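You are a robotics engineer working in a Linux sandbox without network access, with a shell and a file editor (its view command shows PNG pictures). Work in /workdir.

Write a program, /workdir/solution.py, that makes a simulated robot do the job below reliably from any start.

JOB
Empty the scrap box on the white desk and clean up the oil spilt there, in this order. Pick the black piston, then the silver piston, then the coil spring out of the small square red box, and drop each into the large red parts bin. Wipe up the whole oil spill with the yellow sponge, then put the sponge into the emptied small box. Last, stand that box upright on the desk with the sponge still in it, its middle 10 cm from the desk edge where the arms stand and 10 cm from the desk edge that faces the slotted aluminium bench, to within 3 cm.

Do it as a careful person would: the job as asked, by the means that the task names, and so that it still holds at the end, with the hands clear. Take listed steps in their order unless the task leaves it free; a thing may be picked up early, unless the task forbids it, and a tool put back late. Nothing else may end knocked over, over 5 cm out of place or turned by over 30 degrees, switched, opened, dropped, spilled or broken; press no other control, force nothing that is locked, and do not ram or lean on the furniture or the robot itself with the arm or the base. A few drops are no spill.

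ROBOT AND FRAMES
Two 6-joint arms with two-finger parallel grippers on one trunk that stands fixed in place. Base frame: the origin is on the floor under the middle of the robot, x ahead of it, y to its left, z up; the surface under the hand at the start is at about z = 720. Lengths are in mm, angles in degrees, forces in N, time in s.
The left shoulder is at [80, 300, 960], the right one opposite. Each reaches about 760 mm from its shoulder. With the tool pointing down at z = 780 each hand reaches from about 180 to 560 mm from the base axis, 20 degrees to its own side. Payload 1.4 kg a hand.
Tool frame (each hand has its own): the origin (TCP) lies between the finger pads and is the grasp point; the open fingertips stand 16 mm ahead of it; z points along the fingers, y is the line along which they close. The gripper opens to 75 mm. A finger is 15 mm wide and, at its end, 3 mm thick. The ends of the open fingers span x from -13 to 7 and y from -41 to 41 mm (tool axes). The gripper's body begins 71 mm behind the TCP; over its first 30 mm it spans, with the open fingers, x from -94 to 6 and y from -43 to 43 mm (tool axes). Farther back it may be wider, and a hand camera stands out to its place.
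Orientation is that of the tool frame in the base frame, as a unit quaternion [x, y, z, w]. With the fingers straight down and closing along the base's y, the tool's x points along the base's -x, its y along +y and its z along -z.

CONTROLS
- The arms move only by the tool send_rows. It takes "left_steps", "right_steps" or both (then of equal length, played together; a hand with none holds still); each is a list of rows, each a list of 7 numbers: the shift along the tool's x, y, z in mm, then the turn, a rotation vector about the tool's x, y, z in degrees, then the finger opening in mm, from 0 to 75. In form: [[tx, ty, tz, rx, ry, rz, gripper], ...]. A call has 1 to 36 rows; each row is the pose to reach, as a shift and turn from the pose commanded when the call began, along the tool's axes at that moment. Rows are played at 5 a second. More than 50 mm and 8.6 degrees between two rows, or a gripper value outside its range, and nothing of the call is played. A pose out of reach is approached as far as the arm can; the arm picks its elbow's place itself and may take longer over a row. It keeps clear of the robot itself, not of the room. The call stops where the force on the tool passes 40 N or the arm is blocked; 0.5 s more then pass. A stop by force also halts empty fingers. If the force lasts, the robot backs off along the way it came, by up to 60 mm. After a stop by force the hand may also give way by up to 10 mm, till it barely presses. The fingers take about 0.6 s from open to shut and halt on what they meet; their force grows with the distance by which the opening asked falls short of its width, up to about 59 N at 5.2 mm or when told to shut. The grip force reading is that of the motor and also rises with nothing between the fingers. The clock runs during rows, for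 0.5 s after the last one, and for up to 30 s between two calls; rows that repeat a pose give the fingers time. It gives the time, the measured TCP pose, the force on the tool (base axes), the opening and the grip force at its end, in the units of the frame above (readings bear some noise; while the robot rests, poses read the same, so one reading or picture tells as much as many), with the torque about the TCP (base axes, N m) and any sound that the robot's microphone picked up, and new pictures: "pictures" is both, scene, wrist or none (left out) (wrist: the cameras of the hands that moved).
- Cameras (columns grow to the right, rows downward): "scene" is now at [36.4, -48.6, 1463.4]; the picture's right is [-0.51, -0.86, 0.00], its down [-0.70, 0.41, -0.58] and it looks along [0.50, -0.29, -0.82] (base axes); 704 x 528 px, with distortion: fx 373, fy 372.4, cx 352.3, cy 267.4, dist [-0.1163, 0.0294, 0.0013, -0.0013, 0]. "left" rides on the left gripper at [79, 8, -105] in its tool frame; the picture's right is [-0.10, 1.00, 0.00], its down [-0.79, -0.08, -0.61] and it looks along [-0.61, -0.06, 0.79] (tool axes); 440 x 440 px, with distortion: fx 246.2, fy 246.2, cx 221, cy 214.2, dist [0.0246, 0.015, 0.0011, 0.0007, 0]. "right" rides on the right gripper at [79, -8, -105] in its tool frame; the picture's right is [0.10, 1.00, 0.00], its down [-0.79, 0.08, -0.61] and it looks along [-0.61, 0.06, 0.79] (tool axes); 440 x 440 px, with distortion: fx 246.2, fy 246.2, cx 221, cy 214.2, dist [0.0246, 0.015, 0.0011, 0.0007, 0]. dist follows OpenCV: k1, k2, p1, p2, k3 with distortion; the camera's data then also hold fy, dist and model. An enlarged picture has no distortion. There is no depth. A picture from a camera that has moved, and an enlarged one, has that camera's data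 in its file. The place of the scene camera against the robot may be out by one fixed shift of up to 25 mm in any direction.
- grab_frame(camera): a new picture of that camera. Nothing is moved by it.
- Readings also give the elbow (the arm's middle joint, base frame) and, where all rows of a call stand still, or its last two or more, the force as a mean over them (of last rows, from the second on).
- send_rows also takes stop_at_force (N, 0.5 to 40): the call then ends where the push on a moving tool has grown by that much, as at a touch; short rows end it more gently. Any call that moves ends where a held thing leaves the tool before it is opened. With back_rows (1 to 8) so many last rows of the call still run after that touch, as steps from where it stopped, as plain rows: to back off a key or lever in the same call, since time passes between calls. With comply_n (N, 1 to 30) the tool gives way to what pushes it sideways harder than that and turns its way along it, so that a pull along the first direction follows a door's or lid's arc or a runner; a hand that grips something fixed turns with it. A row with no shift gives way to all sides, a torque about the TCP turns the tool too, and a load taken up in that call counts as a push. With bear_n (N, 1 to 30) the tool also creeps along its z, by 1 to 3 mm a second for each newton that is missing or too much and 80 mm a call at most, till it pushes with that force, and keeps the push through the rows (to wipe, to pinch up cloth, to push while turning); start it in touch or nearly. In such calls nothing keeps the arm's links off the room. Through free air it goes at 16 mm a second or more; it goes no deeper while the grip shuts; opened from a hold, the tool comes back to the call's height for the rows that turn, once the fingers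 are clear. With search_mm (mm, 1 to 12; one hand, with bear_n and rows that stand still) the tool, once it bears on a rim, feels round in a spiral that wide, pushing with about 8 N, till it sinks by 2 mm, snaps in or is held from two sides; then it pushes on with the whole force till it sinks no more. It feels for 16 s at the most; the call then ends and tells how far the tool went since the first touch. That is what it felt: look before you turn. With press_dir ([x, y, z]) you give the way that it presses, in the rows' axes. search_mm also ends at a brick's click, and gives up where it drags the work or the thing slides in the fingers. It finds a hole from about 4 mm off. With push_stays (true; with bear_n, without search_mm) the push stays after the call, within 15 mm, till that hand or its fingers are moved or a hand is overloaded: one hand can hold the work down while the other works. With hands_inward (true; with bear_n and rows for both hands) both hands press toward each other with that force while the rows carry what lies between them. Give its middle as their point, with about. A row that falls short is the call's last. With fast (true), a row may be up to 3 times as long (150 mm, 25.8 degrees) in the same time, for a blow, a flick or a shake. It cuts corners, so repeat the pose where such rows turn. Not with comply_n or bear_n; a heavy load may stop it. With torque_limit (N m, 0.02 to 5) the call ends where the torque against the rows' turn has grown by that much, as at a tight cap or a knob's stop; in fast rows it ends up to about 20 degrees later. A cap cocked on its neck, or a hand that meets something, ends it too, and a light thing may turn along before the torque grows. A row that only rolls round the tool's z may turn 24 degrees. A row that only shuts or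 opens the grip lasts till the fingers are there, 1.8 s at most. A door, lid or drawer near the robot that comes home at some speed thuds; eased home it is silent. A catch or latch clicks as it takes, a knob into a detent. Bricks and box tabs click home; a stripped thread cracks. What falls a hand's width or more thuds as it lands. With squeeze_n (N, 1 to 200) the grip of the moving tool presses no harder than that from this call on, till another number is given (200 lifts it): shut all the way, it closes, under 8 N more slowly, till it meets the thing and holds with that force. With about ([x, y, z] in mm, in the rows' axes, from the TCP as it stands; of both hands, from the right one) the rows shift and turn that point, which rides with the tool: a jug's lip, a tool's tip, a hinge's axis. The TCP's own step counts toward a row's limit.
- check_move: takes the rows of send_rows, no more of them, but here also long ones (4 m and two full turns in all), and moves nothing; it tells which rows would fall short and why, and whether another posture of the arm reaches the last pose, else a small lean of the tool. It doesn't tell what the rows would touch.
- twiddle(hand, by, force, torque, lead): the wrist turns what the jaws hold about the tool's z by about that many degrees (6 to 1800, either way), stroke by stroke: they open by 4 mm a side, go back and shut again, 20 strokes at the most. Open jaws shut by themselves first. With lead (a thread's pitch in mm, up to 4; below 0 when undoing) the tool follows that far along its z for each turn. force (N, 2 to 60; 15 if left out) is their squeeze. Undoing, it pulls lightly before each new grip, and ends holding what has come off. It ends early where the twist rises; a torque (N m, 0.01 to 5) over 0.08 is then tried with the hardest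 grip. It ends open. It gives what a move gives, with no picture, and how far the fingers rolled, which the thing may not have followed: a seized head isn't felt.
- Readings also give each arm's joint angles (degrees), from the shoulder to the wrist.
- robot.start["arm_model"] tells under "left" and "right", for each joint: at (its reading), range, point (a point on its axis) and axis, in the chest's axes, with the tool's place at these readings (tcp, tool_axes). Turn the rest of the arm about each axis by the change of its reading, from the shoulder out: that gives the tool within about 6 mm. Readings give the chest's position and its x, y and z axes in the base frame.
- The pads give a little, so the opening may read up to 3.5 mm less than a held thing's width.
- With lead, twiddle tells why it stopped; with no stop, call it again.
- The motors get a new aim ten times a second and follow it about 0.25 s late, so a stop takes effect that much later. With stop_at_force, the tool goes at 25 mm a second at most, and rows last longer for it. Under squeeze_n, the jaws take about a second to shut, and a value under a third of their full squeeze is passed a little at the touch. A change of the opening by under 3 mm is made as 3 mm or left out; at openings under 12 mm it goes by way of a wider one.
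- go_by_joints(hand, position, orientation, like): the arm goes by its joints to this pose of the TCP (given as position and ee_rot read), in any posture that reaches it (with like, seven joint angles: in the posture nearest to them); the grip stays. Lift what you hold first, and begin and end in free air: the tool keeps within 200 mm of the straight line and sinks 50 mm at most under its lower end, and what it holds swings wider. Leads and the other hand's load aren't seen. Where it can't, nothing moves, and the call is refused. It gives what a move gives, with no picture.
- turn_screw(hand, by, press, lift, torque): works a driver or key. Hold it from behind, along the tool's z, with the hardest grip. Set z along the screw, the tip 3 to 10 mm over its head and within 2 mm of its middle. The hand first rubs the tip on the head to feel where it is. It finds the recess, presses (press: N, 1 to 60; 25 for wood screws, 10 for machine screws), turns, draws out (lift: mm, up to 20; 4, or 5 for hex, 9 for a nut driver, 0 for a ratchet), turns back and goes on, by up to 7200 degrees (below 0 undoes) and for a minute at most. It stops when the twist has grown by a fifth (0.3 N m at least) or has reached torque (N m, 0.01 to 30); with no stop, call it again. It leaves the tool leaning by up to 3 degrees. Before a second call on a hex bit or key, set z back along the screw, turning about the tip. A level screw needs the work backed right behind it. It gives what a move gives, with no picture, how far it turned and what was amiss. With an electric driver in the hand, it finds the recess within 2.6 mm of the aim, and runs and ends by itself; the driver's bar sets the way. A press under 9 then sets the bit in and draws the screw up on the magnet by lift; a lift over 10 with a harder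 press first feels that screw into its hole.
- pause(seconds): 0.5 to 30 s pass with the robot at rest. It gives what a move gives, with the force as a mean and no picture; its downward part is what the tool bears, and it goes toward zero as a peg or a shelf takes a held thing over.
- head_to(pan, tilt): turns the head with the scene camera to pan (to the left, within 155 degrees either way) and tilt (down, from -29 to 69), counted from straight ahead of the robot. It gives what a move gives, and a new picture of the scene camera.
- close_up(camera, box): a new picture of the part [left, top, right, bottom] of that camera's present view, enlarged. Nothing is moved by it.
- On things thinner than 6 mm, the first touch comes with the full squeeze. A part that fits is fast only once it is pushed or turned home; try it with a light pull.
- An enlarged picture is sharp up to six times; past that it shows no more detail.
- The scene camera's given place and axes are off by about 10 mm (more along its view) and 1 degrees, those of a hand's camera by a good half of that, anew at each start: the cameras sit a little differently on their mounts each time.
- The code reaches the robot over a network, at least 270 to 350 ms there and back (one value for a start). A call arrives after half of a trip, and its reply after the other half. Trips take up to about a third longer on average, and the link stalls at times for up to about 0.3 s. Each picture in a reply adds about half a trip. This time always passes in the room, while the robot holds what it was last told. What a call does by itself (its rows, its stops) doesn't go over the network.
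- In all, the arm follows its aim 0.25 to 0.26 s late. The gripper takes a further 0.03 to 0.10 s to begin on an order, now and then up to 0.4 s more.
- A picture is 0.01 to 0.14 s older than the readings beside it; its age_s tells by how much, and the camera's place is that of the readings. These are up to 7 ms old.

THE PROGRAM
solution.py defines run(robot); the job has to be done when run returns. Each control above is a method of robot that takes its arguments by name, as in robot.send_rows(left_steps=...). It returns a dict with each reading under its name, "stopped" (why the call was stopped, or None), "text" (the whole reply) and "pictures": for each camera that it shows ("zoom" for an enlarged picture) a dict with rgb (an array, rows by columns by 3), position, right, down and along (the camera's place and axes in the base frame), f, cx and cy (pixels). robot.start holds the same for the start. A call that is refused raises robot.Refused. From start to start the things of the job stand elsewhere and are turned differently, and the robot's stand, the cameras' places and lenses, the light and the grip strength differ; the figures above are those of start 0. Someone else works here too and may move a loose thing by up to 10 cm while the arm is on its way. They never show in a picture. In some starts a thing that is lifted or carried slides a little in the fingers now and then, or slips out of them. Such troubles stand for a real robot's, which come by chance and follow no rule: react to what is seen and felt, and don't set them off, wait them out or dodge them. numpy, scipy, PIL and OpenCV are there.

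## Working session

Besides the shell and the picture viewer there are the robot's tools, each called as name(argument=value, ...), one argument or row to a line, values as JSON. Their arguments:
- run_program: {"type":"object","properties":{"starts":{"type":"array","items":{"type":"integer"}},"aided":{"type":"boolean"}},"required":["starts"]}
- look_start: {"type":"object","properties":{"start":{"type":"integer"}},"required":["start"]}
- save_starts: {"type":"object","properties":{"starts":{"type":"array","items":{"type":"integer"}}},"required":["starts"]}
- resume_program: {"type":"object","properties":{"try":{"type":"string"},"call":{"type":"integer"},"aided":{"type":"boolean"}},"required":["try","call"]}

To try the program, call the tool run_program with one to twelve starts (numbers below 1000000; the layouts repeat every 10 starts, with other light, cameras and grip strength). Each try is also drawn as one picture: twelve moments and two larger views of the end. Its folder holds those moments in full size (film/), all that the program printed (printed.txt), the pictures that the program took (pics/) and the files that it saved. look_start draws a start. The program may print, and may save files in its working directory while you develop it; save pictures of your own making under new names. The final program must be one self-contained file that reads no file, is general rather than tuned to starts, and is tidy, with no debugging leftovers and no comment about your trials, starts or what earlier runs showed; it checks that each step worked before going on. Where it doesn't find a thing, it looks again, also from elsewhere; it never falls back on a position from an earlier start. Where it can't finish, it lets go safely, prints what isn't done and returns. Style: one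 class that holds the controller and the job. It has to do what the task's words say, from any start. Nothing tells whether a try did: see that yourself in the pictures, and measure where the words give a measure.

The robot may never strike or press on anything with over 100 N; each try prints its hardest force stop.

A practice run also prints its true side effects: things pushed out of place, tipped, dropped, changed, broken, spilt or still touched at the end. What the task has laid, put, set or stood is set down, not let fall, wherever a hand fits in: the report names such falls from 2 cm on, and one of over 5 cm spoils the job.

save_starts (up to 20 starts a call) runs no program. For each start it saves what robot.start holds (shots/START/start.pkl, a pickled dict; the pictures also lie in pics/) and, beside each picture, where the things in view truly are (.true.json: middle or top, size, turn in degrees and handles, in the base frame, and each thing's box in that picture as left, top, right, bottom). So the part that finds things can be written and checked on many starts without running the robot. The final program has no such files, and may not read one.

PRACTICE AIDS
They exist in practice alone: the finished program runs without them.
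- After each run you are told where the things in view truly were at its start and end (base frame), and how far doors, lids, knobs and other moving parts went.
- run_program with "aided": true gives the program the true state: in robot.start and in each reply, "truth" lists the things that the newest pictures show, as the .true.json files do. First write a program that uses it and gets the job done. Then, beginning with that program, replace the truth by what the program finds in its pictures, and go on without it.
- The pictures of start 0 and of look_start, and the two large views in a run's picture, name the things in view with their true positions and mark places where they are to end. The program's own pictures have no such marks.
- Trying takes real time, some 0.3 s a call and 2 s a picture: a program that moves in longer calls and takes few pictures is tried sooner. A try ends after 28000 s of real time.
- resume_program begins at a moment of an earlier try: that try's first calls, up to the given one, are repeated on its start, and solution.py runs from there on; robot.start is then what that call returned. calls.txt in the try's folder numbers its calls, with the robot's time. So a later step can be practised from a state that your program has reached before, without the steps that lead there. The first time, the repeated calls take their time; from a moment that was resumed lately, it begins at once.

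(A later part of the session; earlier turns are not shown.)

```bash
cd /workdir && sed -n 420,866p p2.py
```

```text
        choice = self.best(poses, merit)
        return choice is not None and self.travel(poses[choice])

    def look_into_box(self, side=0):
        """A hand picture of the box from above. If the box has gone from its place, the head looks for it."""
        for attempt in range(4):
            self.look_at(self.box, 58, side + (0, 0, 60, -60)[attempt])
            for _ in range(3):
                before, view = self.box, self.see_box()
                if view is None:
                    break
                if length((self.box - before)[:2]) < 10:
                    return view
            self.survey()
        raise RuntimeError("the hand camera doesn't find the small box")

    def align_head_camera(self):
        """Shift the head camera's place so that it sees the box where the hand does."""
        for _ in range(3):
            found = self.locate_box(self.head_view(placed(corners(BOX, 35), self.box)))
            self.look_into_box()
            by_hand = self.box
            self.park()
            again = self.locate_box(self.head_view(placed(corners(BOX, 55), self.box)))
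            if found and again and length((found[0] - again[0])[:2]) < 10:
                self.head_shift = self.head_shift + by_hand[:3] - (found[0] + again[0]) / 2
                return
            self.survey()
        raise RuntimeError("head and hand cameras don't agree on the small box")

    def bin_stays(self):
        """Whether the bin is still where it was last seen. The arm may hide part of it."""
        view, area = self.overview()
        known = silhouette(view, placed(corners(BIN, 14), self.bin)) | silhouette(view, placed(corners(BOX, 25), self.box))
        stray = largest(is_red(view.rgb) & area & ~known)
        return stray.sum() < 1200 * pixels_per_mm(view, self.bin) ** 2

    def home_in(self, pose, anchor, sight, offsets):
        """Come down toward a pose that is planned around a thing's place, sighting the thing at each offset from it.

        Returns the pose as corrected, or None if the thing has gone from its place or the hand was held up."""
        inside, yaw = local(pose[:3], anchor), pose[3] - anchor[3]
        if not self.travel(pose + offsets[0]):
            return None
        for offset in offsets:
            for _ in range(3):
                place = sight() if self.settle(pose + offset) else None
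                if place is None or length((place - anchor)[:2]) > 20 or abs(place[3] - anchor[3]) > 12:
                    return None
                before, pose = pose, np.r_[placed(inside, place), place[3] + yaw, pose[4:]]
                if length((pose - before)[:2]) < 4:
                    break
            self.settle(pose + offset)
        return pose

    def sight_box(self):
        return None if self.see_box() is None else self.box

    def rim(self):
        return placed(walls(BOX, 3, [BOX[2] - BOX_WALL / 2, BOX[2] / 2], BOX_WALL / 2), self.box)

    def leave_box(self):
        """Draw the fingers out over the box's rim. If the box comes along, set it back and free the fingers."""
        for _ in range(3):
            low, known = self.pose, (self.rise, self.slant, self.box)
            self.lift(17)
            if self.see_box() is None or self.rise[2] > known[0][2] - 9:
                break
            self.rise, self.slant, self.box = known
            self.move(low, speed=30.0)
            self.let_go(None if self.held else max(self.width - 5, 8))
        self.lift(DESK + BOX[2] + 45 - self.pose[2])

    # ------------------------------------------------------------ the parts

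    def parts_in_box(self, view):
        inner = BOX[0] - 2 * BOX_WALL - 2.5
        visible = silhouette(view, placed(corners((inner, inner, 0)) + [0, 0, BOX[2] - 1], self.box)) & ~self.finger_mask(view)
        scale, found = pixels_per_mm(view, self.box), {}
        for name in self.parts:
            part = match_part(view, name, visible, self.box[:3] + [0, 0, BOX_FLOOR], 36, in_box=True)
            if part.score > 0.68 and part.strength > 0.35:
                found[name] = part
                shape = silhouette(view, placed(part_rings(name, part.lying).reshape(-1, 3), part.place))
                visible &= ~ndimage.binary_dilation(shape, iterations=int(scale) + 1)
        return found

    def plan_pinch(self, part, others, tried):
        """The hand pose and opening that leave the fingers the most room around a part, unlike the poses tried."""
        cylinders, rings = PARTS[part.name], part_rings(part.name, part.lying)
        if part.lying:
            across = part.place[3] + np.array([-10, 0, 10, 170, 180, 190])
            holds = [(ring.mean((0, 1)), 2 * radius, across) for ring, (_, _, radius) in zip(rings, cylinders)]
            holds.append(((rings[0, 0].mean(0) + rings[-1, -1].mean(0)) / 2, cylinders[-1][1] + 2, across + 90))
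        else:
            holds = [([0, 0, cylinders[-1][1] - 6.5], 2 * cylinders[-1][2], self.bearing(part.place) + np.arange(-105, 106, 7.5))]
        # How much wider than the part the fingers open, and how far off their middle it sits in x and y.
        jaws = ((6, 0, 0), (8, 0, 0), (10, 0, 0), (13, 0, 0), (8, 0, 1.5), (8, 0, -1.5), (10, 4, 0), (10, -3, 0))
        options = np.array([[*placed(point, part.place), wrap(yaw), pitch, lean, width + spare, *aside, 0]
                            for point, width, yaws in holds for yaw, pitch, lean, (spare, *aside) in
                            product(yaws, (0, 8, 16, 24, 32, 40), (-21, -14, -7, 0, 7, 14, 21), jaws)])
        openings = options[:, 6]
        poses = poses_at(options[:, :3], options[:, 3:6], PAD + options[:, 7:])
        axes = axes_of(poses)
        lowest = poses[:, 2] + axes[:, 2] @ [6.5, 0, 16] - abs(axes[:, 2, 1]) * (openings / 2 + 2)
        raised = np.maximum(part.place[2] + 1 - lowest, 0)
        poses += raised[:, None] * UP
        points = [placed(part_rings(p.name, p.lying, 4)[:, :, ::2].reshape(-1, 3), p.place) for p in [part, *others]]
        gap = np.min([finger_gap(points[0], poses, openings), finger_gap(self.rim(), poses, openings, True) - BOX_WALL / 2,
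                      *(finger_gap(other, poses, openings, True) for other in points[1:])], 0)
        merit = (np.minimum(gap, 6) - 0.1 * abs(poses[:, 5]) - 0.05 * poses[:, 4] - 0.7 * raised - 0.35 * abs(options[:, 7])
                 - 0.008 * abs(poses[:, 3] - self.bearing(part.place)))
        for pose in tried:
            merit -= 2 * ((length((poses - pose)[:, :2]) < 15) & (abs(poses - pose)[:, 3] < 25))
        for good in np.array_split(np.argsort(-merit), 5):
            room = self.room(poses[good], openings[good], touching="box")
            choice = self.best(poses[good], np.where(room > -15, merit[good] + np.minimum(room, 8), -np.inf), lift=55)
            if choice is not None:
                return poses[good[choice]], openings[good[choice]]
        raise RuntimeError(f"the {part.name} lies out of reach")

    def stray_spots(self, view):
        """Points of the desk at which a small thing lies that wasn't there at first."""
        scale = pixels_per_mm(view, self.box)
        level = ground(view, DESK)
        before = sample(darkness(self.first_overview, 40 * scale), project(self.first_overview, level))
        new = darkness(view, 40 * scale) - grown(np.nan_to_num(before, nan=9), 1)
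        hand = silhouette(view, self.from_tool(list(product((-115, 130), (-75, 75), (-280, 30)))))
        things = silhouette(view, placed(corners(BIN), self.bin)) | silhouette(view, placed(corners(BOX), self.box))
        area = self.on_desk(level, 0) & in_work_area(level) & ~hand & ~things & ~grown(is_coloured(view.rgb), 2)
        labels, count = ndimage.label(ndimage.binary_closing((new > 0.12) & area))
        index = np.arange(1, count + 1)
        sizes = ndimage.sum(labels > 0, labels, index) / scale ** 2
        order = np.argsort(-ndimage.sum(new, labels, index))
        middles = [np.argwhere(labels == index[i]).mean(0)[::-1] for i in order if 60 < sizes[i] < 1500]
        return [np.r_[on_plane(view, middle, DESK + 8)[:2], DESK] for middle in middles[:3]]

    def part_on_desk(self, name, spot):
        """The part, if the hand camera shows it near this spot of the desk."""
        view = self.hand_view(placed(corners((90, 90, 22)), np.r_[spot[:3], 0]))
        scale = pixels_per_mm(view, spot)
        visible = ~self.finger_mask(view) & ~grown(without_details(is_coloured(view.rgb), 3.5 * scale) > 0, 1.5 * scale)
        part = match_part(view, name, visible, spot, 25, in_box=False)
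        return part if part.score > 0.65 and part.strength > 0.42 else None

    def search_desk(self, name, side, thorough):
        """Look for the part where the head sees something new and, if thorough, where things block its view."""
        view = self.survey()
        spots = self.stray_spots(view)
        for place, distance in ((self.box, 62), (self.sponge, 42)):
            if thorough and place is not None:
                spots.append(np.r_[place[:2] + distance * unit(place[:2] - view.eye[:2]), DESK])
        for spot in spots:
            part = self.look_at(spot, 35, side) and self.part_on_desk(name, spot)
            if part:
                return part
        return None

    def pick_part(self, part, others, tried):
        """One attempt to get the part into the fingers."""
        def sight_in_box():
            view = self.see_box()
            again = view and self.parts_in_box(view).get(part.name)
            moved = again and again.score > 0.85 and length(local(again.place[:3], self.box) - inside) > 8
            return None if view is None or moved else self.box

        def sight_on_desk():
            again = self.part_on_desk(part.name, part.place)
            return again and np.r_[again.place[:3], part.place[3]]

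        in_box, inside = part.place[2] > DESK, local(part.place[:3], self.box)
        pose, opening = self.plan_pinch(part, others, tried)
        tried.append(pose)
        self.set_fingers(opening)
        back = np.r_[-17 * axes_of(pose)[:, 2], 0, 0, 0]
        offsets = [back + (DESK + BOX[2] + 32 - pose[2] - back[2]) * UP, back]
        pose = self.home_in(pose, *((self.box, sight_in_box) if in_box else (part.place, sight_on_desk)), offsets)
        if pose is not None and self.settle(pose, speed=30.0, within=(2.5, 2.5, 2.5)):
            self.take_hold(part.name, part.place, part_rings(part.name, part.lying).reshape(-1, 3))
        if in_box:
            self.leave_box()
        else:
            self.lift(40)
        return self.holds()

    def plan_drop(self):
        """A pose low over the middle of the bin, or as near to it as the arm reaches."""
        options = np.array(list(product((-30, -15, 0, 15, 30), range(-70, 71, 20), (-40, -15, 10, 35, 60),
                                        (-30, 0, 30), (10, 25, 35, 45, 55, 65, 75))), float)
        points = placed(options[:, :3] + [0, 0, BIN[2]], self.bin)
        poses = poses_at(points, np.c_[self.bearing(self.bin) + options[:, 3], options[:, 4], np.zeros(len(points))], [0, 0, 18])
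        inside = (np.array(BIN[:2]) / 2 - abs(options[:, :2])).min(1)
        merit = inside - 0.1 * abs(options[:, 1]) - 0.3 * options[:, 2] - 0.2 * abs(options[:, 3]) - 0.4 * options[:, 4]
        choice = self.best(poses, np.where(self.room(poses, 40) > 5, merit, -np.inf), lift=60)
        if choice is None:
            raise RuntimeError("the parts bin is out of reach")
        return poses[choice]

    def over_bin(self):
        return (abs(local(self.from_tool([0, 0, 18]), self.bin)[:2]) < np.array(BIN[:2]) / 2 - 20).all()

    def drop_into_bin(self):
        """Carry the held part to the bin and drop it there. False if it was lost on the way."""
        for _ in range(5):
            pose = self.plan_drop()
            above = pose + max(DESK + BIN[2] + 55 - pose[2], 0) * UP
            arrived = self.travel(above) and self.holds() and self.bin_stays() and self.move(pose, speed=80.0)
            landed = (arrived or not self.holds()) and self.over_bin() and self.bin_stays()
            if landed:
                self.let_go(35.0)
            self.lift(above[2] - self.pose[2])
            if not self.holds():
                return landed
            self.survey()
            if not self.holds():
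                return False
        raise RuntimeError("the hand doesn't get to the parts bin")

    def scrap_part(self, name):
        """Bring a part into the bin, from the box or from wherever it has fallen."""
        tried, carried, unseen = [], False, 0
        for side in (0, 0, 70, -70) * 3:
            others = self.parts_in_box(self.look_into_box(side))
            part = others.pop(name, None) or self.search_desk(name, side, thorough=unseen > 0)
            unseen = 0 if part else unseen + 1
            if unseen == 3 and carried:
                self.lost.append(name)
                break
            if part and self.pick_part(part, list(others.values()), tried):
                tried, carried = [], True
                if self.drop_into_bin() and not self.search_desk(name, side, thorough=False):
                    break
        else:
            raise RuntimeError(f"the {name} is not to be found or doesn't stay in the fingers")
        self.parts.remove(name)

    # ------------------------------------------------------------ the sponge and the oil

    def sight_sponge(self):
        view = self.hand_view(placed(corners(SPONGE, 30), self.sponge))
        place = self.locate_sponge(view, is_yellow(view.rgb))
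        if place is None:
            return None
        self.sponge = np.r_[place[:3], self.sponge[3] + wrap(place[3] - self.sponge[3], 180)]
        return self.sponge

    def sponge_in_hand(self):
        """The pixels that the held sponge covers in the hand camera's picture of the fingers."""
        return is_yellow(self.hand_view(self.from_tool(list(product((-40, 50), (-35, 35), (-10, 40))))).rgb)

    def pick_sponge(self):
        """One attempt to take the sponge by its waist."""
        if self.sponge is None:
            return False
        angles = np.array([[wrap(self.sponge[3] + flip), pitch, 0] for flip in (0, 180) for pitch in (24, 30, 16, 8)])
        poses = poses_at(self.sponge[:3] + [0, 0, 14], angles, PAD)
        merit = (10 * np.minimum(self.room(poses, 52, "sponge"), 3) - abs(angles[:, 1] - 24)
                 - 0.1 * abs(angles[:, 0] - self.bearing(self.sponge)))
        choice = self.best(poses, merit, lift=60)
        if choice is None:
            raise RuntimeError("the sponge lies out of reach")
        self.set_fingers(52.0)
        pose = self.home_in(poses[choice], self.sponge, self.sight_sponge, [55 * UP, 22 * UP])
        if pose is not None and self.settle(pose, speed=40.0, within=(2.5, 3, 2.5)):
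            self.take_hold("sponge", self.sponge, corners(SPONGE) * [0.87, 1.05, 1])
        self.lift(18 if self.held else 50)
        if self.holds():
            self.hold.looks = self.sponge_in_hand() & (self.sponge[2] < DESK + 15)
        return self.holds()

    def sponge_sits_well(self):
        """Whether the sponge was taken flat from the desk and hasn't slid in the fingers since."""
        now = self.sponge_in_hand()
        return (now & self.hold.looks).sum() > 0.75 * (now | self.hold.looks).sum()

    def find_spill(self, view):
        level = ground(view, DESK)
        self.spill = self.oil = points_of(view, largest(oil_stains(view, self.on_desk(level, 8) & in_work_area(level))[0]), DESK)

    def look_for_oil(self):
        """Update the points of the desk on which there is oil. Those that are hidden now count as before."""
        low, high = self.spill.min(0) - 55, self.spill.max(0) + 55
        view = self.head_view([[x, y, DESK] for x, y in product(*zip(low[:2], high[:2]))])
        level = ground(view, DESK)
        oil, hidden = oil_stains(view, self.on_desk(level, 8) & ((level > low) & (level < high)).all(-1))
        if len(self.oil):
            self.oil = self.oil[sample(hidden, project(view, self.oil)[None])[0] > 0]
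        self.oil = np.vstack([self.oil, points_of(view, oil, DESK)])

    def plan_strokes(self):
        """Side-by-side strokes, as pairs of poses, that take the sponge over the most oil; and the oil they leave."""
        middle, plans = self.oil.mean(0), []
        for yaw in self.bearing(middle) + np.arange(-90, 91, 15):
            frame = np.r_[middle, yaw]
            across, along, _ = local(self.oil, frame).T
            span = max(np.ptp(across) - 16, 0)
            strokes, left, tight = [], np.ones(len(self.oil), bool), 0
            for lane in (across.min() + across.max() - span) / 2 + np.linspace(0, span, int(np.ceil(span / 26)) + 1):
                under = abs(across - lane) < 24
                if not under.any():
                    continue
                steps = np.arange(along[under].min() - 30, along[under].max() + 31, 4)
                points = placed([[lane, step, 0] for step in steps], frame)
                poses = self.poses_over(points, np.full(len(steps), yaw))
                room = self.room(poses, self.width)         # the sponge may brush the box, the hand may not
                fine = largest((room > -5) & (self.room(poses, self.width, "box") > 4) & self.on_desk(points, 22)
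                               & (self.solve(poses)[1] < 1))
                tight += 1 - fine.mean()
                if fine.sum() > 5:
                    strokes.append(poses[fine][[0, -1] if room[fine][0] > room[fine][-1] else [-1, 0]])
                    left &= ~(under & (along > steps[fine][0] - 12) & (along < steps[fine][-1] + 12))
            plans.append((left.sum() + 10 * tight + len(strokes) + abs(yaw - self.pose[3]) / 30, strokes, self.oil[left]))
        return min(plans, key=lambda plan: plan[0])[1:]

    def wipe(self, press):
        """Rub the sponge there and back along each stroke, aiming this far into the desk for a light press."""
        strokes, left = self.plan_strokes()
        for start, end in strokes:
            if self.travel(start + 18 * UP):
                self.move(start - press * UP, end - press * UP, speed=60.0)
                self.move(start - press * UP, start + 18 * UP, speed=60.0)
                self.lift(start[2] + 18 - self.pose[2])
            if not self.holds():
                return
        self.oil = left

    def box_near_oil(self):
        return (abs(local(self.oil, self.box)[:, :2]).max(1) < BOX[0] / 2 + 8).any()

    def wipe_up(self):
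        for attempt in range(10):
            self.survey()
            self.look_for_oil()
            if not len(self.oil):
                return
            if self.box_near_oil():                         # lay the sponge down, then stand the box aside
                if self.holds() or self.pick_box():
                    self.set_down(self.free_spots())
            elif self.holds() or self.pick_sponge():
                self.wipe(press=7 + attempt / 2)
        raise RuntimeError("some oil doesn't come off")

    def sponge_in_box(self, view):
        """Whether the picture shows the sponge, and only within the box's rim."""
        yellow = is_yellow(view.rgb) & silhouette(view, placed(corners(BOX, 40), self.box))
        inside = silhouette(view, placed(corners((*BOX[:2], 0), 2) + [0, 0, BOX[2]], self.box))
        return (yellow & inside).sum() > max(0.97 * yellow.sum(), 700 * pixels_per_mm(view, self.box) ** 2)

    def lower_into_box(self):
        """One attempt to lay the held sponge on the box's floor."""
        poses = self.poses_over(self.box[:3] + [0, 0, BOX_FLOOR], wrap(self.box[3] + np.arange(4) * 90))
        merit = 10 * np.minimum(self.room(poses, 45, "box"), 10) - abs(poses[:, 3] - self.bearing(self.box))
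        choice = self.best(poses, merit, lift=50)
        if choice is None:
            raise RuntimeError("the small box stands out of reach")
        heights = np.arange(12.0)[:, None] * UP             # as low as the fingers have room to open
        lowest = heights[min((finger_gap(self.rim(), poses[choice] + heights, 45) < BOX_WALL / 2 + 2.5).sum(), 11)]
        if self.home_in(poses[choice], self.box, self.sight_box, [48 * UP, lowest]) is not None:
            self.let_go(45.0)
        self.leave_box()

    def pack_sponge(self):
        for _ in range(8):
            if self.holds() or self.pick_sponge():
                if self.sponge_sits_well():
                    self.lower_into_box()
                else:
                    self.set_down(self.free_spots())
            if self.sponge_in_box(self.survey()):
                return
        raise RuntimeError("the sponge doesn't go into the small box")

    # ------------------------------------------------------------ the box

    def pick_box(self):
        """One attempt to take the box by the middle of a wall, beside the sponge if that lies in it."""
        view = self.look_into_box()
        inside = silhouette(view, placed(corners(BOX), self.box))
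        sponge = np.vstack([self.box[:3], points_of(view, is_yellow(view.rgb) & inside, DESK + BOX_FLOOR + SPONGE[2], 2.0)])
        options = np.array([[*placed([0, (BOX[1] - BOX_WALL) / 2, BOX[2] - 13], self.box + [0, 0, 0, wall]),
                             wrap(self.box[3] + wall + flip), pitch, 0]
                            for wall, flip, pitch in product((0, 90, 180, 270), (0, 180), (8, 16, 24))])
        poses = poses_at(options[:, :3], options[:, 3:], PAD)
        merit = (np.minimum(finger_gap(sponge, poses, 14), 3) + np.minimum(self.room(poses, 14, "box"), 10)
                 - 0.05 * abs(poses[:, 4] - 16) - 0.03 * abs(poses[:, 3] - self.bearing(self.box)))
        choice = self.best(poses, merit, lift=40)
        if choice is None:
            raise RuntimeError("the small box stands out of reach")
        self.set_fingers(14.0)
        pose = self.home_in(poses[choice], self.box, self.sight_box, [32 * UP, 8 * UP])
        if pose is not None and self.settle(pose, speed=30.0, within=(3, 3, 3)):
            self.take_hold("box", self.box, corners(BOX))
        self.lift(18 if self.held else 45)
        return self.holds()

    def place_box(self):
        """Stand the box at the goal, and again with a corrected aim if the head camera sees it off."""
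        aim = self.goal
        for attempt in range(6):
            if self.pick_box():
                self.set_down(aim[None])
            if not self.sponge_in_box(self.survey()):
                self.pack_sponge()
            off = self.box[:2] - self.goal
            if length(off) < 14 + 2 * attempt:
                return
            if length(self.box[:2] - aim) < 35:
                aim = aim - off
        raise RuntimeError("the small box doesn't get to its place")

    # ------------------------------------------------------------ the job

    def prepare(self):
        self.find_goal(self.survey())
        self.calibrate_hand_camera()
        first = self.last_overview
        self.align_head_camera()
        first.eye = self.head_camera.eye + self.head_shift
        self.first_overview = first
        self.find_goal(self.survey())
        self.find_spill(first)

    def withdraw(self):
        """Set down what the hand still holds and take the arm away."""
        try:
            if self.holds():
                self.set_down(self.free_spots())
            self.park()
        except (RuntimeError, self.robot.Refused) as trouble:
            print(f"The arm could not be taken away: {trouble}.")

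    def do_job(self):
        steps = [("look over the desk", self.prepare),
                 *((f"drop the {name} into the parts bin", partial(self.scrap_part, name)) for name in PARTS),
                 ("wipe up the oil", self.wipe_up),
                 ("put the sponge into the small box", self.pack_sponge),
                 ("stand the small box at the desk's corner", self.place_box)]
        for done, (_, step) in enumerate(steps):
            try:
                step()
            except (RuntimeError, self.robot.Refused) as trouble:
                self.withdraw()
                print(f"Stopped, as {trouble}. Not done: {'; '.join(what for what, _ in steps[done:])}.")
                return
        for name in self.lost:
            print(f"Perhaps not done: the {name} slipped on its way and was not seen again; it may not be in the parts bin.")
        print("The rest of the job is done." if self.lost else "The job is done.")
```

```bash
cd /workdir && cat p3.py exp.py exp_slip.py dev.py summ.py lg.sh ed.py
```

```text
def run(robot):
    DeskCleaner(robot).do_job()

def run(robot):
    import sys; sys.path.insert(0, '/workdir')
    import dev
    tap, log = dev.instrument(globals(), robot)
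    job = DeskCleaner(tap)
    dev.watch_hold(globals(), job, tap)
    job.do_job()

def run(robot):
    import sys, os; sys.path.insert(0, '/workdir')
    import dev
    tap, log = dev.instrument(globals(), robot)
    job = DeskCleaner(tap)
    log(os.getcwd())
    dev.watch_hold(globals(), job, tap)
    rng = np.random.default_rng(int(abs(robot.start['pictures']['scene']['position'][2]) * 1000))
    dev.inject_slips(job, tap, {**{n: [rng.uniform(10, 330)] for n in PARTS}, 'sponge': [rng.uniform(10, 400), rng.uniform(500, 1800)], 'box': [rng.uniform(10, 150)]})
    job.do_job()
"""Development wrapper: logs calls and intermediate results to log.txt."""
import sys, time, pickle, traceback, numpy as np
np.set_printoptions(suppress=True, precision=1, linewidth=200)
def short(v):
    if isinstance(v, np.ndarray): return str(v) if v.size <= 6 else f'<{v.shape}>'
    if isinstance(v, (float, np.floating)): return '%.2f' % v
    if isinstance(v, (tuple, list)): return '(' + ', '.join(short(x) for x in v[:6]) + ')'
    if isinstance(v, dict): return '{' + ', '.join(f'{k}: {short(x)}' for k, x in v.items()) + '}'
    if hasattr(v, 'rgb'): return '<view>'
    if hasattr(v, 'lying'): return short(tuple(vars(v).values()))
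    if callable(v): return 'fn'
    return str(v)[:60]
class Tap:
    def __init__(s, robot, log): s.r = robot; s.start = robot.start; s.Refused = robot.Refused; s.log = log; s.n = 0; s.truth = {}; s.note(robot.start)
    def note(s, o):
        for t in o.get('truth', []):
            if t['name'] in ('large piston', 'small piston', 'coil spring', 'sponge', 'reject box', 'parts bin') and t['centre'][1] < 150:
                now = np.array([*t['centre'], t.get('yaw', 0) if 'box' in t['name'] or 'bin' in t['name'] else 0, t.get('tilt', 0)])
                if t['name'] not in s.truth or abs(s.truth[t['name']] - now).max() > 1.5: s.log(f'   TRUTH {t["name"]} {now} {t.get("yaw","")}'); s.truth[t['name']] = now
    def __getattr__(s, k):
        def call(**kw):
            o = getattr(s.r, k)(**kw); s.n += 1; s.last = o
            extra = [l for l in o['text'].split('\n') if not l.startswith(('left', 'right', 'chest', 'head', 't:')) and 'times' not in l]
            if 'right_position' in o: s.log(f'  #{s.n} {k}[{len(kw.get("right_steps", []))}] t={o["t"]} p={o["right_position"]} F={o["right_ft_force"]} w={o["right_grip_width"]}/{o["right_grip_force"]} {extra or ""}')
            else: s.log(f'  #{s.n} {k} {kw.get("camera")} {kw.get("box")}')
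            s.note(o); return o
        return call
def instrument(mod, robot, quiet=()):
    f = open('log.txt', 'w')
    def log(t): f.write(t + '\n'); f.flush()
    tap = Tap(robot, log); C = mod['DeskCleaner']
    skip = {'take_readings', 'bearing', 'kinematics', 'solve', 'best', 'room', 'send', 'close_up', 'on_hand', 'from_tool', 'finger_mask', 'holds_part', 'on_desk', 'poses_over', 'lift', 'holds', 'overview', 'set_fingers', 'park', 'sight_box', 'let_go', *quiet}
    def wrapf(name, fn, method):
        def g(*a, **k):
            r = fn(*a, **k)
            if name in ('hand_view', 'head_view'):
                import cv2
                cv2.imwrite(f'v{tap.n:03d}.jpg', r.rgb[..., ::-1].clip(0, 255).astype('u1'), [1, 92])
                pickle.dump(({**vars(r), 'rgb': r.rgb.astype('f2')}, state(a[0])), open(f'v{tap.n:03d}.pkl', 'wb'))
            elif name == 'move': log(f' move to {short(a[-1])} err {short(a[0].pose - a[-1])} {r}')
            elif name == 'see_box': log(f'see_box {r is not None} {a[0].box} rise {a[0].rise[2]:.1f} slant {mod["rotvec_of"](a[0].slant)}')
            elif name in ('settle', 'travel') and r: pass
            else: log(f'{name}{short(a[1:]) if method else ""} -> {short(r)}')
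            return r
        return g
    for name, fn in list(vars(C).items()):
        if callable(fn) and not name.startswith('_') and name not in skip: setattr(C, name, wrapf(name, fn, True))
    for name in ('fit_block', 'refine_box', 'match_part'): mod[name] = wrapf(name, mod[name], False)
    return tap, log

def state(job):
    from types import SimpleNamespace
    return {x: SimpleNamespace(**{**vars(v), 'rgb': v.rgb.shape if 'camera' in x else v.rgb.clip(0, 255).astype('u1')}) if hasattr(v, 'rgb') else v for x, v in vars(job).items() if x != 'robot' and not callable(v)}
def restore(mod, tap, start, pkl):
    from types import SimpleNamespace
    job = mod['DeskCleaner'](SimpleNamespace(start=pickle.load(open(f'/workdir/shots/{start % 10}/start.pkl', 'rb'))))
    for x, v in pickle.load(open(pkl, 'rb'))[1].items():
        if hasattr(v, 'rgb'): v.rgb = np.zeros(v.rgb, 'f4') if isinstance(v.rgb, tuple) else v.rgb.astype('f4')
        setattr(job, x, v)
    job.robot = tap
    if tap is not None: job.take_readings(tap.pause(seconds=0.5))
    return job
def load_view(pkl):
    from types import SimpleNamespace
    v = SimpleNamespace(**pickle.load(open(pkl, 'rb'))[0]); v.rgb = v.rgb.astype('f4'); return v

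def watch_hold(mod, job, tap):
    """Log where the held thing truly is in the tool's axes."""
    note = tap.note
    def more(o):
        note(o)
        name = {'black piston': 'large piston', 'silver piston': 'small piston', 'box': 'reject box'}.get(job.held, job.held)
        if name and 'right_position' in o:
            for t in o.get('truth', []):
                if t['name'] == name and t['centre'][1] < 150:
                    R = mod['Rotation'].from_quat(o['right_ee_rot']).as_matrix()
                    tap.log(f'   INHAND {name} {(np.array(t["centre"]) - o["right_position"]) @ R}')
    tap.note = more

def inject_slips(job, tap, plan):
    """plan: name -> list of distances (mm of carrying) after which the thing is let go."""
    send = job.send; gone = [0.0]
    def g(rows, **k):
        todo = plan.get(job.held)
        if not todo or k: 
            if not job.held: gone[0] = 0.0
            return send(rows, **k)
        d = gone[0] + np.cumsum(np.linalg.norm(np.diff(np.vstack([np.zeros(6), rows])[:, :3], axis=0), axis=1))
        if d[-1] < todo[0]:
            gone[0] = d[-1]; return send(rows)
        i = min(int((d < todo[0]).sum()), 32); todo.pop(0); gone[0] = 0.0
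        wide = min(job.width + (28 if job.held == 'sponge' else 12), 75)
        tap.log(f'SLIP {job.held}')
        tap.send_rows(right_steps=[[*map(float, r), float(job.opening)] for r in rows[:i + 1]] + [[*map(float, rows[i]), wide]] * 3)
        send(np.zeros((2, 6))); job.lag = None
        return False
    job.send = g

def relocate(job, name, where, yaw=0):
    """Move a thing with the arm, then make the job forget it."""
    old = job.box, job.sponge
    for _ in range(3):
        if (job.pick_box if name == 'box' else job.pick_sponge)(): break
    pose = job.poses_over(np.r_[where, 720.0], np.array([job.pose[3] + yaw]))[0]
    job.move(job.pose + [0, 0, 40, 0, 0, 0], pose + [0, 0, 58, 0, 0, 0], pose + [0, 0, 15, 0, 0, 0], speed=80.); job.move(pose - [0, 0, 4, 0, 0, 0], speed=30.); job.let_go(); job.lift(70)
    job.box, job.sponge = old
    job.robot.log(f'RELOCATED {name}')
import sys,re,glob,numpy as np,collections
np.set_printoptions(suppress=True, precision=0, linewidth=200)
for d in sys.argv[1:]:
    t=open(f'{d}/log.txt').read(); out=[]; n=0; last={}; held=None; w=0
    for l in t.split('\n'):
        m=re.match(r'  #(\d+)',l)
        if m:
            n=int(m[1])
            if 'stopped in' in l: out.append(f'STOP#{n}:'+re.search(r'\): (.{0,22})',l)[1].replace('the held thing left th','left'))
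        if l.startswith(('SLIP','RELOC')): out.append(f'[{l}#{n}]')
        m=re.match(r'take_hold\(([a-z ]*),.*True',l)
        if m: held=m[1]
        m=re.match(r'   TRUTH ([a-z ]*) \[(.*)\]',l)
        if m:
            p=np.array(m[2].split(),float); k=m[1]
            if k in last:
                dp=p-last[k]; nm={'large piston':'black piston','small piston':'silver piston','reject box':'box'}.get(k,k)
                if nm!=held and 'piston' not in nm*(np.hypot(*dp[:2])<15) and 'spring' not in nm*(np.hypot(*dp[:2])<15) and not(held=='box' and k=='sponge') and np.hypot(*dp[:2])>4 and (nm not in t[:t.find(f'  #{n} ')].split('scrap_part(',1)[-1] or True) and f'scrap_part({nm})' not in t[:t.find(f'  #{n} ')]: out.append(f'MOVED#{n}:{nm}{dp[:3]}')
            last[k]=p
        m=re.match(r'(pick_part|drop_into_bin|pick_sponge|wipe|lower_into_box|pick_box|set_down|search_desk|sponge_sits_well)\(.*-> (.*)',l)
        if m:
            if m[1]=='search_desk':
                out.append('-' if m[2]=='None' else f'found#{n}'); continue
            out.append({'pick_part':'P','drop_into_bin':'D','pick_sponge':'S','wipe':'W','lower_into_box':'L','pick_box':'B','set_down':'down','sponge_sits_well':'sits'}[m[1]]+(f'!#{n}' if m[2]=='False' else ''))
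    print(d.split('/')[-1], n, ' '.join(out))
#!/bin/bash
# lg.sh run from to : condensed log between calls
awk -v a=$2 -v b=$3 '/^  #/{n=substr($1,2)+0} n>=a && n<=b' runs/$1/log.txt | grep -v -e "^fit_block" -e "^refine" -e "^locate" -e "^parts_in_box" -e "^over_bin" -e "^fingertip" | sed -e 's/send_rows//' -e 's/  */ /g' | cut -c1-${4:-150}
class Ed:
    def __init__(s, f): s.f=f; s.s=open(f).read()
    def r(s, a, b):
        assert s.s.count(a)==1, (s.s.count(a), a); s.s=s.s.replace(a,b)
    def fn(s, name, new):
        """replace a whole function or method"""
        import re
        m=re.search(r'^( *)def %s\('%name, s.s, re.M); ind=m[1]
        rest=s.s[m.start():]
        e=re.search(r'\n\n+(?= {0,%d}\S)'%len(ind), rest)
        end=m.start()+(e.start() if e else len(rest.rstrip('\n')))
        s.s=s.s[:m.start()]+new.strip('\n')+s.s[end:] if new else s.s[:m.start()].rstrip('\n')+s.s[end:]
    def w(s): open(s.f,'w').write(s.s)
```

```bash
cd /workdir && sed -i 's/job.lag = None/job.command = None/' dev.py && cat p1.py p2.py exp.py > solution.py && python3 -c "import ast;ast.parse(open('solution.py').read())" && ls runs | tail -5
```

```text
012_start20
012_start21
012_start22
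012_start23
012_start29
```

run_program(
  starts=[11,20],
  aided=true,
)

```text
start 11: the program ran to its end; ended at 351 s after 144 calls; force stops 0; side effects: none; picture: runs/013_start11/film.png
truly, at the start (base frame, mm): large piston middle [332.0, -252.0, 735.0], turned 77.0 degrees; parts bin middle [645.0, -135.0, 782.0], turned 74.0 degrees; small piston middle [307.0, -213.0, 735.0], turned 77.0 degrees; coil spring middle [300.0, -245.0, 732.0], turned 77.0 degrees; sponge middle [320.0, -120.0, 731.0]; reject box middle [320.0, -233.0, 740.0], turned 77.0 degrees; white desk top [520.0, -100.0, 720.0], turned 180.0 degrees; narrow-bore barrel middle [380.0, 664.0, 816.0], turned 79.0 degrees; cap pusher middle [655.0, 467.0, 840.0], slid to 0.0 (shut 0.0, open 74.0); space bar middle [551.0, -470.0, 744.0], slid to -0.0 (shut 0.0, open 2.0); wide-bore barrel middle [436.0, 664.0, 816.0], turned 42.0 degrees
truly, at the end (base frame, mm): large piston middle [723.0, -98.0, 731.0], turned -49.0 degrees; parts bin middle [645.0, -135.0, 782.0], turned 74.0 degrees; small piston middle [702.0, -115.0, 730.0], turned 17.0 degrees; coil spring middle [631.0, -192.0, 732.0], turned 52.0 degrees; sponge middle [362.0, -18.0, 735.0]; reject box middle [364.0, -13.0, 740.0], turned 72.0 degrees; white desk top [520.0, -100.0, 720.0], turned 180.0 degrees; space bar middle [551.0, -470.0, 744.0], slid to -0.0 (shut 0.0, open 2.0); sticky note middle [475.0, -609.0, 744.0], turned -89.0 degrees; laptop middle [569.0, -495.0, 736.0], turned -93.0 degrees; enter key middle [584.0, -600.0, 744.0], slid to -0.0 (shut 0.0, open 2.0); escape key middle [654.0, -354.0, 744.0], slid to -0.0 (shut 0.0, open 2.0); cap pusher middle [655.0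, 467.0, 840.0], slid to 0.0 (shut 0.0, open 74.0)
truly, parts that move: cap pusher slides from 0 (shut) to 74 (open) mm: 0 at the start, 0 to 0 on the way, 0 at the end; space bar slides from 0 (shut) to 2 (open) mm: -0 at the start, -0 to -0 on the way, -0 at the end; enter key slides from 0 (shut) to 2 (open) mm: -0 at the start, -0 to -0 on the way, -0 at the end; escape key slides from 0 (shut) to 2 (open) mm: -0 at the start, -0 to -0 on the way, -0 at the end; laptop lid turns from 0 (shut) to 130 (open) degrees: 112 at the start, 112 to 112 on the way, 112 at the end
The job is done.

start 20: the program ran to its end; ended at 313 s after 127 calls; force stops 0; side effects: wiper was laid on the spill, not wiped over it; picture: runs/013_start20/film.png
truly, at the start (base frame, mm): large piston middle [439.0, -233.0, 735.0], turned 163.0 degrees; parts bin middle [630.0, -118.0, 784.0], turned 93.0 degrees; small piston middle [398.0, -255.0, 735.0], turned 163.0 degrees; coil spring middle [429.0, -265.0, 732.0], turned 163.0 degrees; sponge middle [320.0, -170.0, 731.0]; reject box middle [419.0, -244.0, 740.0], turned 163.0 degrees; white desk top [520.0, -150.0, 720.0], turned -180.0 degrees; cap pusher middle [655.0, 417.0, 840.0], slid to 0.0 (shut 0.0, open 74.0); space bar middle [551.0, -520.0, 744.0], slid to -0.0 (shut 0.0, open 2.0); network cable middle [535.0, -78.0, 727.0]; hex bolt middle [612.0, -143.0, 729.0], turned 102.0 degrees; escape key middle [654.0, -403.0, 744.0], slid to -0.0 (shut 0.0, open 2.0); hex bolt middle [655.0, -141.0, 729.0], turned -32.0 degrees; laptop middle [569.0, -545.0, 736.0], turned -93.0 degrees; hex bolt middle [652.0, -91.0, 730.0], turned 35.0 degrees; hex bolt middle [696.0, -139.0, 729.0],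 turned -166.0 degrees
truly, at the end (base frame, mm): large piston middle [640.0, -85.0, 733.0], turned 92.0 degrees; parts bin middle [630.0, -118.0, 784.0], turned 93.0 degrees; coil spring middle [673.0, -135.0, 733.0], turned 124.0 degrees; sponge middle [361.0, -457.0, 731.0]; reject box middle [423.0, -244.0, 740.0], turned 163.0 degrees; white desk top [520.0, -150.0, 720.0], turned -180.0 degrees; cap pusher middle [655.0, 417.0, 840.0], slid to 0.0 (shut 0.0, open 74.0); wide-bore barrel middle [436.0, 614.0, 816.0], turned 42.0 degrees; space bar middle [551.0, -520.0, 744.0], slid to -0.0 (shut 0.0, open 2.0); sticky note middle [476.0, -659.0, 744.0], turned -89.0 degrees; laptop middle [569.0, -545.0, 736.0], turned -93.0 degrees; barrel tray middle [380.0, 670.0, 805.0], turned -180.0 degrees; large piston middle [788.0, 268.0, 828.0], turned -180.0 degrees; small piston middle [788.0, 242.0, 828.0], turned -180.0 degrees; escape key middle [654.0, -403.0, 744.0], slid to -0.0 (shut 0.0, open 2.0); large piston middle [814.0, 268.0, 828.0], turned -180.0 degrees
truly, parts that move: cap pusher slides from 0 (shut) to 74 (open) mm: 0 at the start, 0 to 0 on the way, 0 at the end; space bar slides from 0 (shut) to 2 (open) mm: -0 at the start, -0 to -0 on the way, -0 at the end; escape key slides from 0 (shut) to 2 (open) mm: -0 at the start, -0 to -0 on the way, -0 at the end; enter key slides from 0 (shut) to 2 (open) mm: -0 at the start, -0 to -0 on the way, -0 at the end; laptop lid turns from 0 (shut) to 130 (open) degrees: 112 at the start, 112 to 112 on the way, 112 at the end
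Stopped, as some oil doesn't come off. Not done: wipe up the oil; put the sponge into the small box; stand the small box at the desk's corner.
```

```bash
cd /workdir && python3 summ.py runs/013_start*; grep -n -e "^calibrate" -e "^fingertip" -e sponge_sits runs/013_start*/log.txt | cut -c1-160; bash lg.sh 013_start20 88 127 170
```

```text
runs/013_start11/log.txt:23:fingertip_pixel(<view>, [ 6.  38.7 15.5]) -> [371.8 232.3]
runs/013_start11/log.txt:24:fingertip_pixel(<view>, [  6.  -38.7  15.5]) -> [118.8 211.1]
runs/013_start11/log.txt:28:fingertip_pixel(<view>, [ 6.  38.7 15.5]) -> [371.9 232.3]
runs/013_start11/log.txt:29:fingertip_pixel(<view>, [  6.  -38.7  15.5]) -> [118.6 211. ]
runs/013_start11/log.txt:30:calibrate_hand_camera() -> None
runs/013_start11/log.txt:481:sponge_sits_well() -> True
runs/013_start20/log.txt:25:fingertip_pixel(<view>, [ 6.  38.6 15.5]) -> [347.8 231.9]
runs/013_start20/log.txt:26:fingertip_pixel(<view>, [  6.  -38.6  15.5]) -> [ 87.5 210.3]
runs/013_start20/log.txt:30:fingertip_pixel(<view>, [ 6.  38.6 15.5]) -> [347.9 231.9]
runs/013_start20/log.txt:31:fingertip_pixel(<view>, [  6.  -38.6  15.5]) -> [ 87.5 210.3]
runs/013_start20/log.txt:32:calibrate_hand_camera() -> None
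 #88 close_up right [108, 0, 351, 242]
sight_sponge() -> [ 321.8 -162.1 718.4 4.3]
 #89 [9] t=214.4 p=[314.9, -162.3, 766.6] F=[-0.3, 0.1, 1.4] w=52.3/0.1 
 move to [ 316. -162.5 763.9 4.3 24. 0. ] err [-1.1 0.2 -0.3 0.3 0.2 0.1] True
 #90 close_up right [85, 0, 367, 281]
sight_sponge() -> [ 321.6 -161.9 718.4 4.2]
home_in([ 314.1 -170.3 743.4 4.1 24. 0. ], [ 320. -169.9 720. 4.1], fn, ([ 0. 0. 55. 0. 0. 0.], [ 0. 0. 22. 0. 0. 0.])) -> [ 315.8 -162.4 741.9 4.2 24. 0. ]
 #91 [9] t=217.8 p=[314.0, -164.1, 743.5] F=[0.0, -0.4, 1.5] w=52.3/0.1 
 move to [ 315.8 -162.4 741.9 4.2 24. 0. ] err [-1.8 -1.7 -1.4 -0.2 -0.3 -0.4] True
 #92 [2] t=219.3 p=[314.2, -164.6, 743.0] F=[-1.0, -0.7, 1.5] w=18.1/7.9 ['stopped in row 2 (right hand): the held thing left the tool; the commanded pose is now the meas
 TRUTH sponge [ 320. -172. 731. 0. 0.] 
 #93 [2] t=220.5 p=[314.1, -164.4, 743.1] F=[0.5, -0.6, 0.8] w=18.1/7.7 
take_hold(sponge, [ 321.6 -161.9 718.4 4.2], <(24, 3)>) -> True
 #94 [8] t=223.0 p=[313.5, -164.9, 760.3] F=[0.1, -0.8, -2.5] w=18.0/7.6 
 TRUTH sponge [ 319. -172. 746. 0. 0.] 
 INHAND sponge [ 1.9 -7.3 15.1]
 move to [ 314.1 -164.4 758.1 4. 23.6 -0.3] err [-0.6 -0.5 -0.8 0. 0. 0. ] True
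 #95 close_up right [125, 81, 328, 284]
sponge_in_hand() -> <(440, 440)>
pick_sponge() -> True
plan_strokes() -> ((), <(60, 3)>)
wipe() -> None
free_spots() -> <(43, 2)>
plan_set_down(<(43, 2)>, [ 380. -480.]) -> [ 351. -485.7 742.1 -1.7 23.7 -0.4]
 #96 [23] t=232.0 p=[350.6, -486.2, 770.5] F=[-1.5, 1.6, 1.4] w=18.0/7.4 
 TRUTH sponge [ 361. -476. 757. 0. 0.] 
 INHAND sponge [-3.1 10.6 16.5]
 move to [ 351. -485.7 767.1 -1.7 23.7 -0.4] err [-0.4 -0.5 0.4 -0.1 -0.2 -0.1] True
 #97 close_up scene [145, 122, 590, 456]
survey() -> <view>
 #98 close_up scene [210, 124, 361, 237]
look_for_oil() -> None
box_near_oil() -> False
plan_strokes() -> ((), <(60, 3)>)
wipe() -> None
free_spots() -> <(36, 2)>
plan_set_down(<(36, 2)>, [ 380. -480.]) -> [ 351. -385.8 742.1 -0.8 23.7 -0.4]
 #99 [11] t=239.7 p=[351.0, -384.9, 770.2] F=[2.0, -1.0, -1.7] w=18.0/7.4 
 TRUTH sponge [ 358. -380. 756. 0. 0.] 
 INHAND sponge [ 0.2 5. 15.8]
 move to [ 351. -385.8 767.1 -0.8 23.7 -0.4] err [ 0. 0.9 0.1 -0.1 0.1 0.2] True
 #100 close_up scene [145, 122, 590, 456]
survey() -> <view>
 #101 close_up scene [210, 124, 361, 237]
look_for_oil() -> None
box_near_oil() -> False
plan_strokes() -> ((), <(60, 3)>)
wipe() -> None
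free_spots() -> <(40, 2)>
plan_set_down(<(40, 2)>, [ 380. -480.]) -> [ 350.9 -505.3 742.1 -4.4 23.7 -0.4]
 #102 [12] t=247.8 p=[350.5, -505.6, 769.6] F=[-1.9, 3.1, 1.8] w=18.0/7.4 
 TRUTH sponge [ 361. -495. 756. 0. 0.] 
 INHAND sponge [-2.7 11.5 16.4]
 move to [ 350.9 -505.3 767.1 -4.4 23.7 -0.4] err [-0.4 -0.3 -0.5 0.1 -0.2 -0.2] True
 #103 close_up scene [145, 122, 590, 456]
survey() -> <view>
 #104 close_up scene [210, 124, 361, 237]
look_for_oil() -> None
box_near_oil() -> False
plan_strokes() -> ((), <(60, 3)>)
wipe() -> None
free_spots() -> <(36, 2)>
plan_set_down(<(36, 2)>, [ 380. -480.]) -> [ 350.9 -405.4 742.1 -4.2 23.7 -0.4]
 #105 [11] t=255.5 p=[349.9, -403.4, 769.4] F=[3.1, -1.2, -1.2] w=18.0/7.5 
 TRUTH sponge [ 357. -398. 755. 0. 0.] 
 INHAND sponge [ 0.3 6. 15.9]
 move to [ 350.9 -405.4 767.1 -4.2 23.7 -0.4] err [-1. 2. -0.7 0.1 -0.3 -0. ] True
 #106 close_up scene [145, 122, 590, 456]
survey() -> <view>
 #107 close_up scene [210, 124, 361, 237]
look_for_oil() -> None
box_near_oil() -> False
plan_strokes() -> ((), <(60, 3)>)
wipe() -> None
free_spots() -> <(38, 2)>
plan_set_down(<(38, 2)>, [ 380. -480.]) -> [ 350.9 -525. 742.1 -6.9 23.7 -0.4]
 #108 [12] t=263.7 p=[351.3, -525.1, 771.6] F=[-2.1, 3.0, 2.8] w=18.0/7.3 
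 TRUTH sponge [ 363. -515. 757. 0. 0.] 
 INHAND sponge [-2.8 11.4 17.7]
 move to [ 350.9 -525. 767.1 -6.9 23.7 -0.4] err [ 0.4 -0.1 1.5 0.2 0.2 0. ] True
 #109 close_up scene [145, 122, 590, 456]
survey() -> <view>
 #110 close_up scene [210, 124, 361, 237]
look_for_oil() -> None
box_near_oil() -> False
plan_strokes() -> ((), <(60, 3)>)
wipe() -> None
free_spots() -> <(36, 2)>
plan_set_down(<(36, 2)>, [ 380. -480.]) -> [ 350.9 -424.9 742.1 -7.6 23.7 -0.4]
 #111 [11] t=271.6 p=[351.8, -425.0, 769.8] F=[2.0, -2.1, -1.5] w=18.0/7.3 
 TRUTH sponge [ 359. -419. 756. 0. 0.] 
 INHAND sponge [ 0.5 6.8 15.2]
 move to [ 350.9 -424.9 767.1 -7.6 23.7 -0.4] err [ 0.9 -0.1 -0.3 0.1 -0.1 0.5] True
 #112 close_up scene [145, 122, 590, 456]
survey() -> <view>
 #113 close_up scene [210, 124, 361, 237]
look_for_oil() -> None
box_near_oil() -> False
plan_strokes() -> ((), <(60, 3)>)
wipe() -> None
free_spots() -> <(36, 2)>
plan_set_down(<(36, 2)>, [ 380. -480.]) -> [ 350.8 -544.7 742.1 -9.3 23.7 -0.4]
 #114 [12] t=279.5 p=[350.7, -545.6, 769.7] F=[-2.0, 2.5, 1.3] w=18.0/7.2 
 TRUTH sponge [ 362. -535. 755. 0. 0.] 
 INHAND sponge [-1.9 12.3 17.3]
 move to [ 350.8 -544.7 767.1 -9.3 23.7 -0.4] err [-0.1 -0.9 -0.4 -0.1 0. -0.1] True
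 #115 close_up scene [145, 122, 590, 456]
survey() -> <view>
 #116 close_up scene [210, 124, 361, 237]
look_for_oil() -> None
box_near_oil() -> False
plan_strokes() -> ((), <(60, 3)>)
wipe() -> None
free_spots() -> <(38, 2)>
plan_set_down(<(38, 2)>, [ 380. -480.]) -> [ 350.8 -444.5 742.1 -10.8 23.7 -0.4]
 #117 [11] t=287.0 p=[351.3, -444.0, 770.2] F=[2.5, -2.8, -1.2] w=18.0/6.9 
 TRUTH sponge [ 360. -438. 756. 0. 0.] 
 INHAND sponge [-0.3 7.4 16.1]
 move to [ 350.8 -444.5 767.1 -10.8 23.7 -0.4] err [0.5 0.5 0.1 0.3 0. 0.3] True
 #118 close_up scene [145, 122, 590, 456]
survey() -> <view>
 #119 close_up scene [210, 124, 361, 237]
look_for_oil() -> None
box_near_oil() -> False
plan_strokes() -> ((), <(60, 3)>)
wipe() -> None
free_spots() -> <(36, 2)>
plan_set_down(<(36, 2)>, [ 380. -480.]) -> [ 350.8 -564.4 742.1 -11.5 23.7 -0.4]
 #120 [12] t=294.2 p=[350.6, -563.1, 770.2] F=[-1.7, 3.8, 1.9] w=18.0/7.6 
 TRUTH sponge [ 363. -552. 756. 0. 0.] 
 INHAND sponge [-2.5 13.3 17.2]
 move to [ 350.8 -564.4 767.1 -11.5 23.7 -0.4] err [-0.2 1.3 0.1 -0. 0.3 0.1] True
 #121 close_up scene [145, 122, 590, 456]
survey() -> <view>
 #122 close_up scene [210, 124, 361, 237]
look_for_oil() -> None
box_near_oil() -> False
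plan_strokes() -> ((), <(60, 3)>)
wipe() -> None
free_spots() -> <(40, 2)>
plan_set_down(<(40, 2)>, [ 350.6 -563.1]) -> [ 350.8 -464. 742.1 -13.8 23.7 -0.4]
 #123 [11] t=302.1 p=[350.9, -463.6, 761.9] F=[1.4, -1.7, -1.7] w=18.0/7.2 
 TRUTH sponge [ 360. -457. 748. 0. 0.] 
 INHAND sponge [-0.3 8.4 15.8]
 move to [ 350.8 -464. 760.1 -13.8 23.7 -0.4] err [ 0.1 0.4 -1.2 0.1 -0. 0.2] True
 #124 [10] t=305.0 p=[351.1, -463.6, 743.3] F=[-0.3, 0.1, 4.2] w=18.0/7.5 
 TRUTH sponge [ 360. -457. 732. 0. 0.] 
 INHAND sponge [-1.3 8.5 13.3]
 move to [ 350.8 -464. 738.1 -13.8 23.7 -0.4] err [ 0.3 0.4 2.2 -0.1 -0.1 0. ] True
 #125 [2] t=306.4 p=[351.6, -463.4, 742.9] F=[-0.8, 0.9, 2.8] w=52.0/0.0 
 #126 [10] t=309.3 p=[350.4, -462.7, 792.7] F=[0.7, -1.4, -3.0] w=52.0/0.0 
 move to [ 351.6 -463.4 789.9 -14.2 23.9 -0.2] err [-1.2 0.7 -0.2 -0.2 -0.1 -0.2] True
set_down(<(40, 2)>) -> None
 #127 [13] t=312.8 p=[299.7, -420.3, 962.6] F=[-1.3, 0.1, -2.0] w=52.0/0.1 
 move to [ 300. -420. 960. -25. 15. 0.] err [-0.3 -0.3 -0.4 -0.1 0.2 0.1] True
withdraw() -> None
do_job() -> NoneTraceback (most recent call last):
  File "/workdir/summ.py", line 18, in <module>
    if nm!=held and 'piston' not in nm*(np.hypot(*dp[:2])<15) and 'spring' not in nm*(np.hypot(*dp[:2])<15) and not(held=='box' and k=='sponge') and np.hypot(*dp[:2])>4 and (nm not in t[:t.find(f'  #{n} ')].split('scrap_part(',1)[-1] or True) and f'scrap_part({nm})' not in t[:t.find(f'  #{n} ')]: out.append(f'MOVED#{n}:{nm}{dp[:3]}')
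                                    ~~^^~~~~~~~~~~~~~~~~~~~~~
TypeError: can't multiply sequence by non-int of type 'numpy.bool'
```

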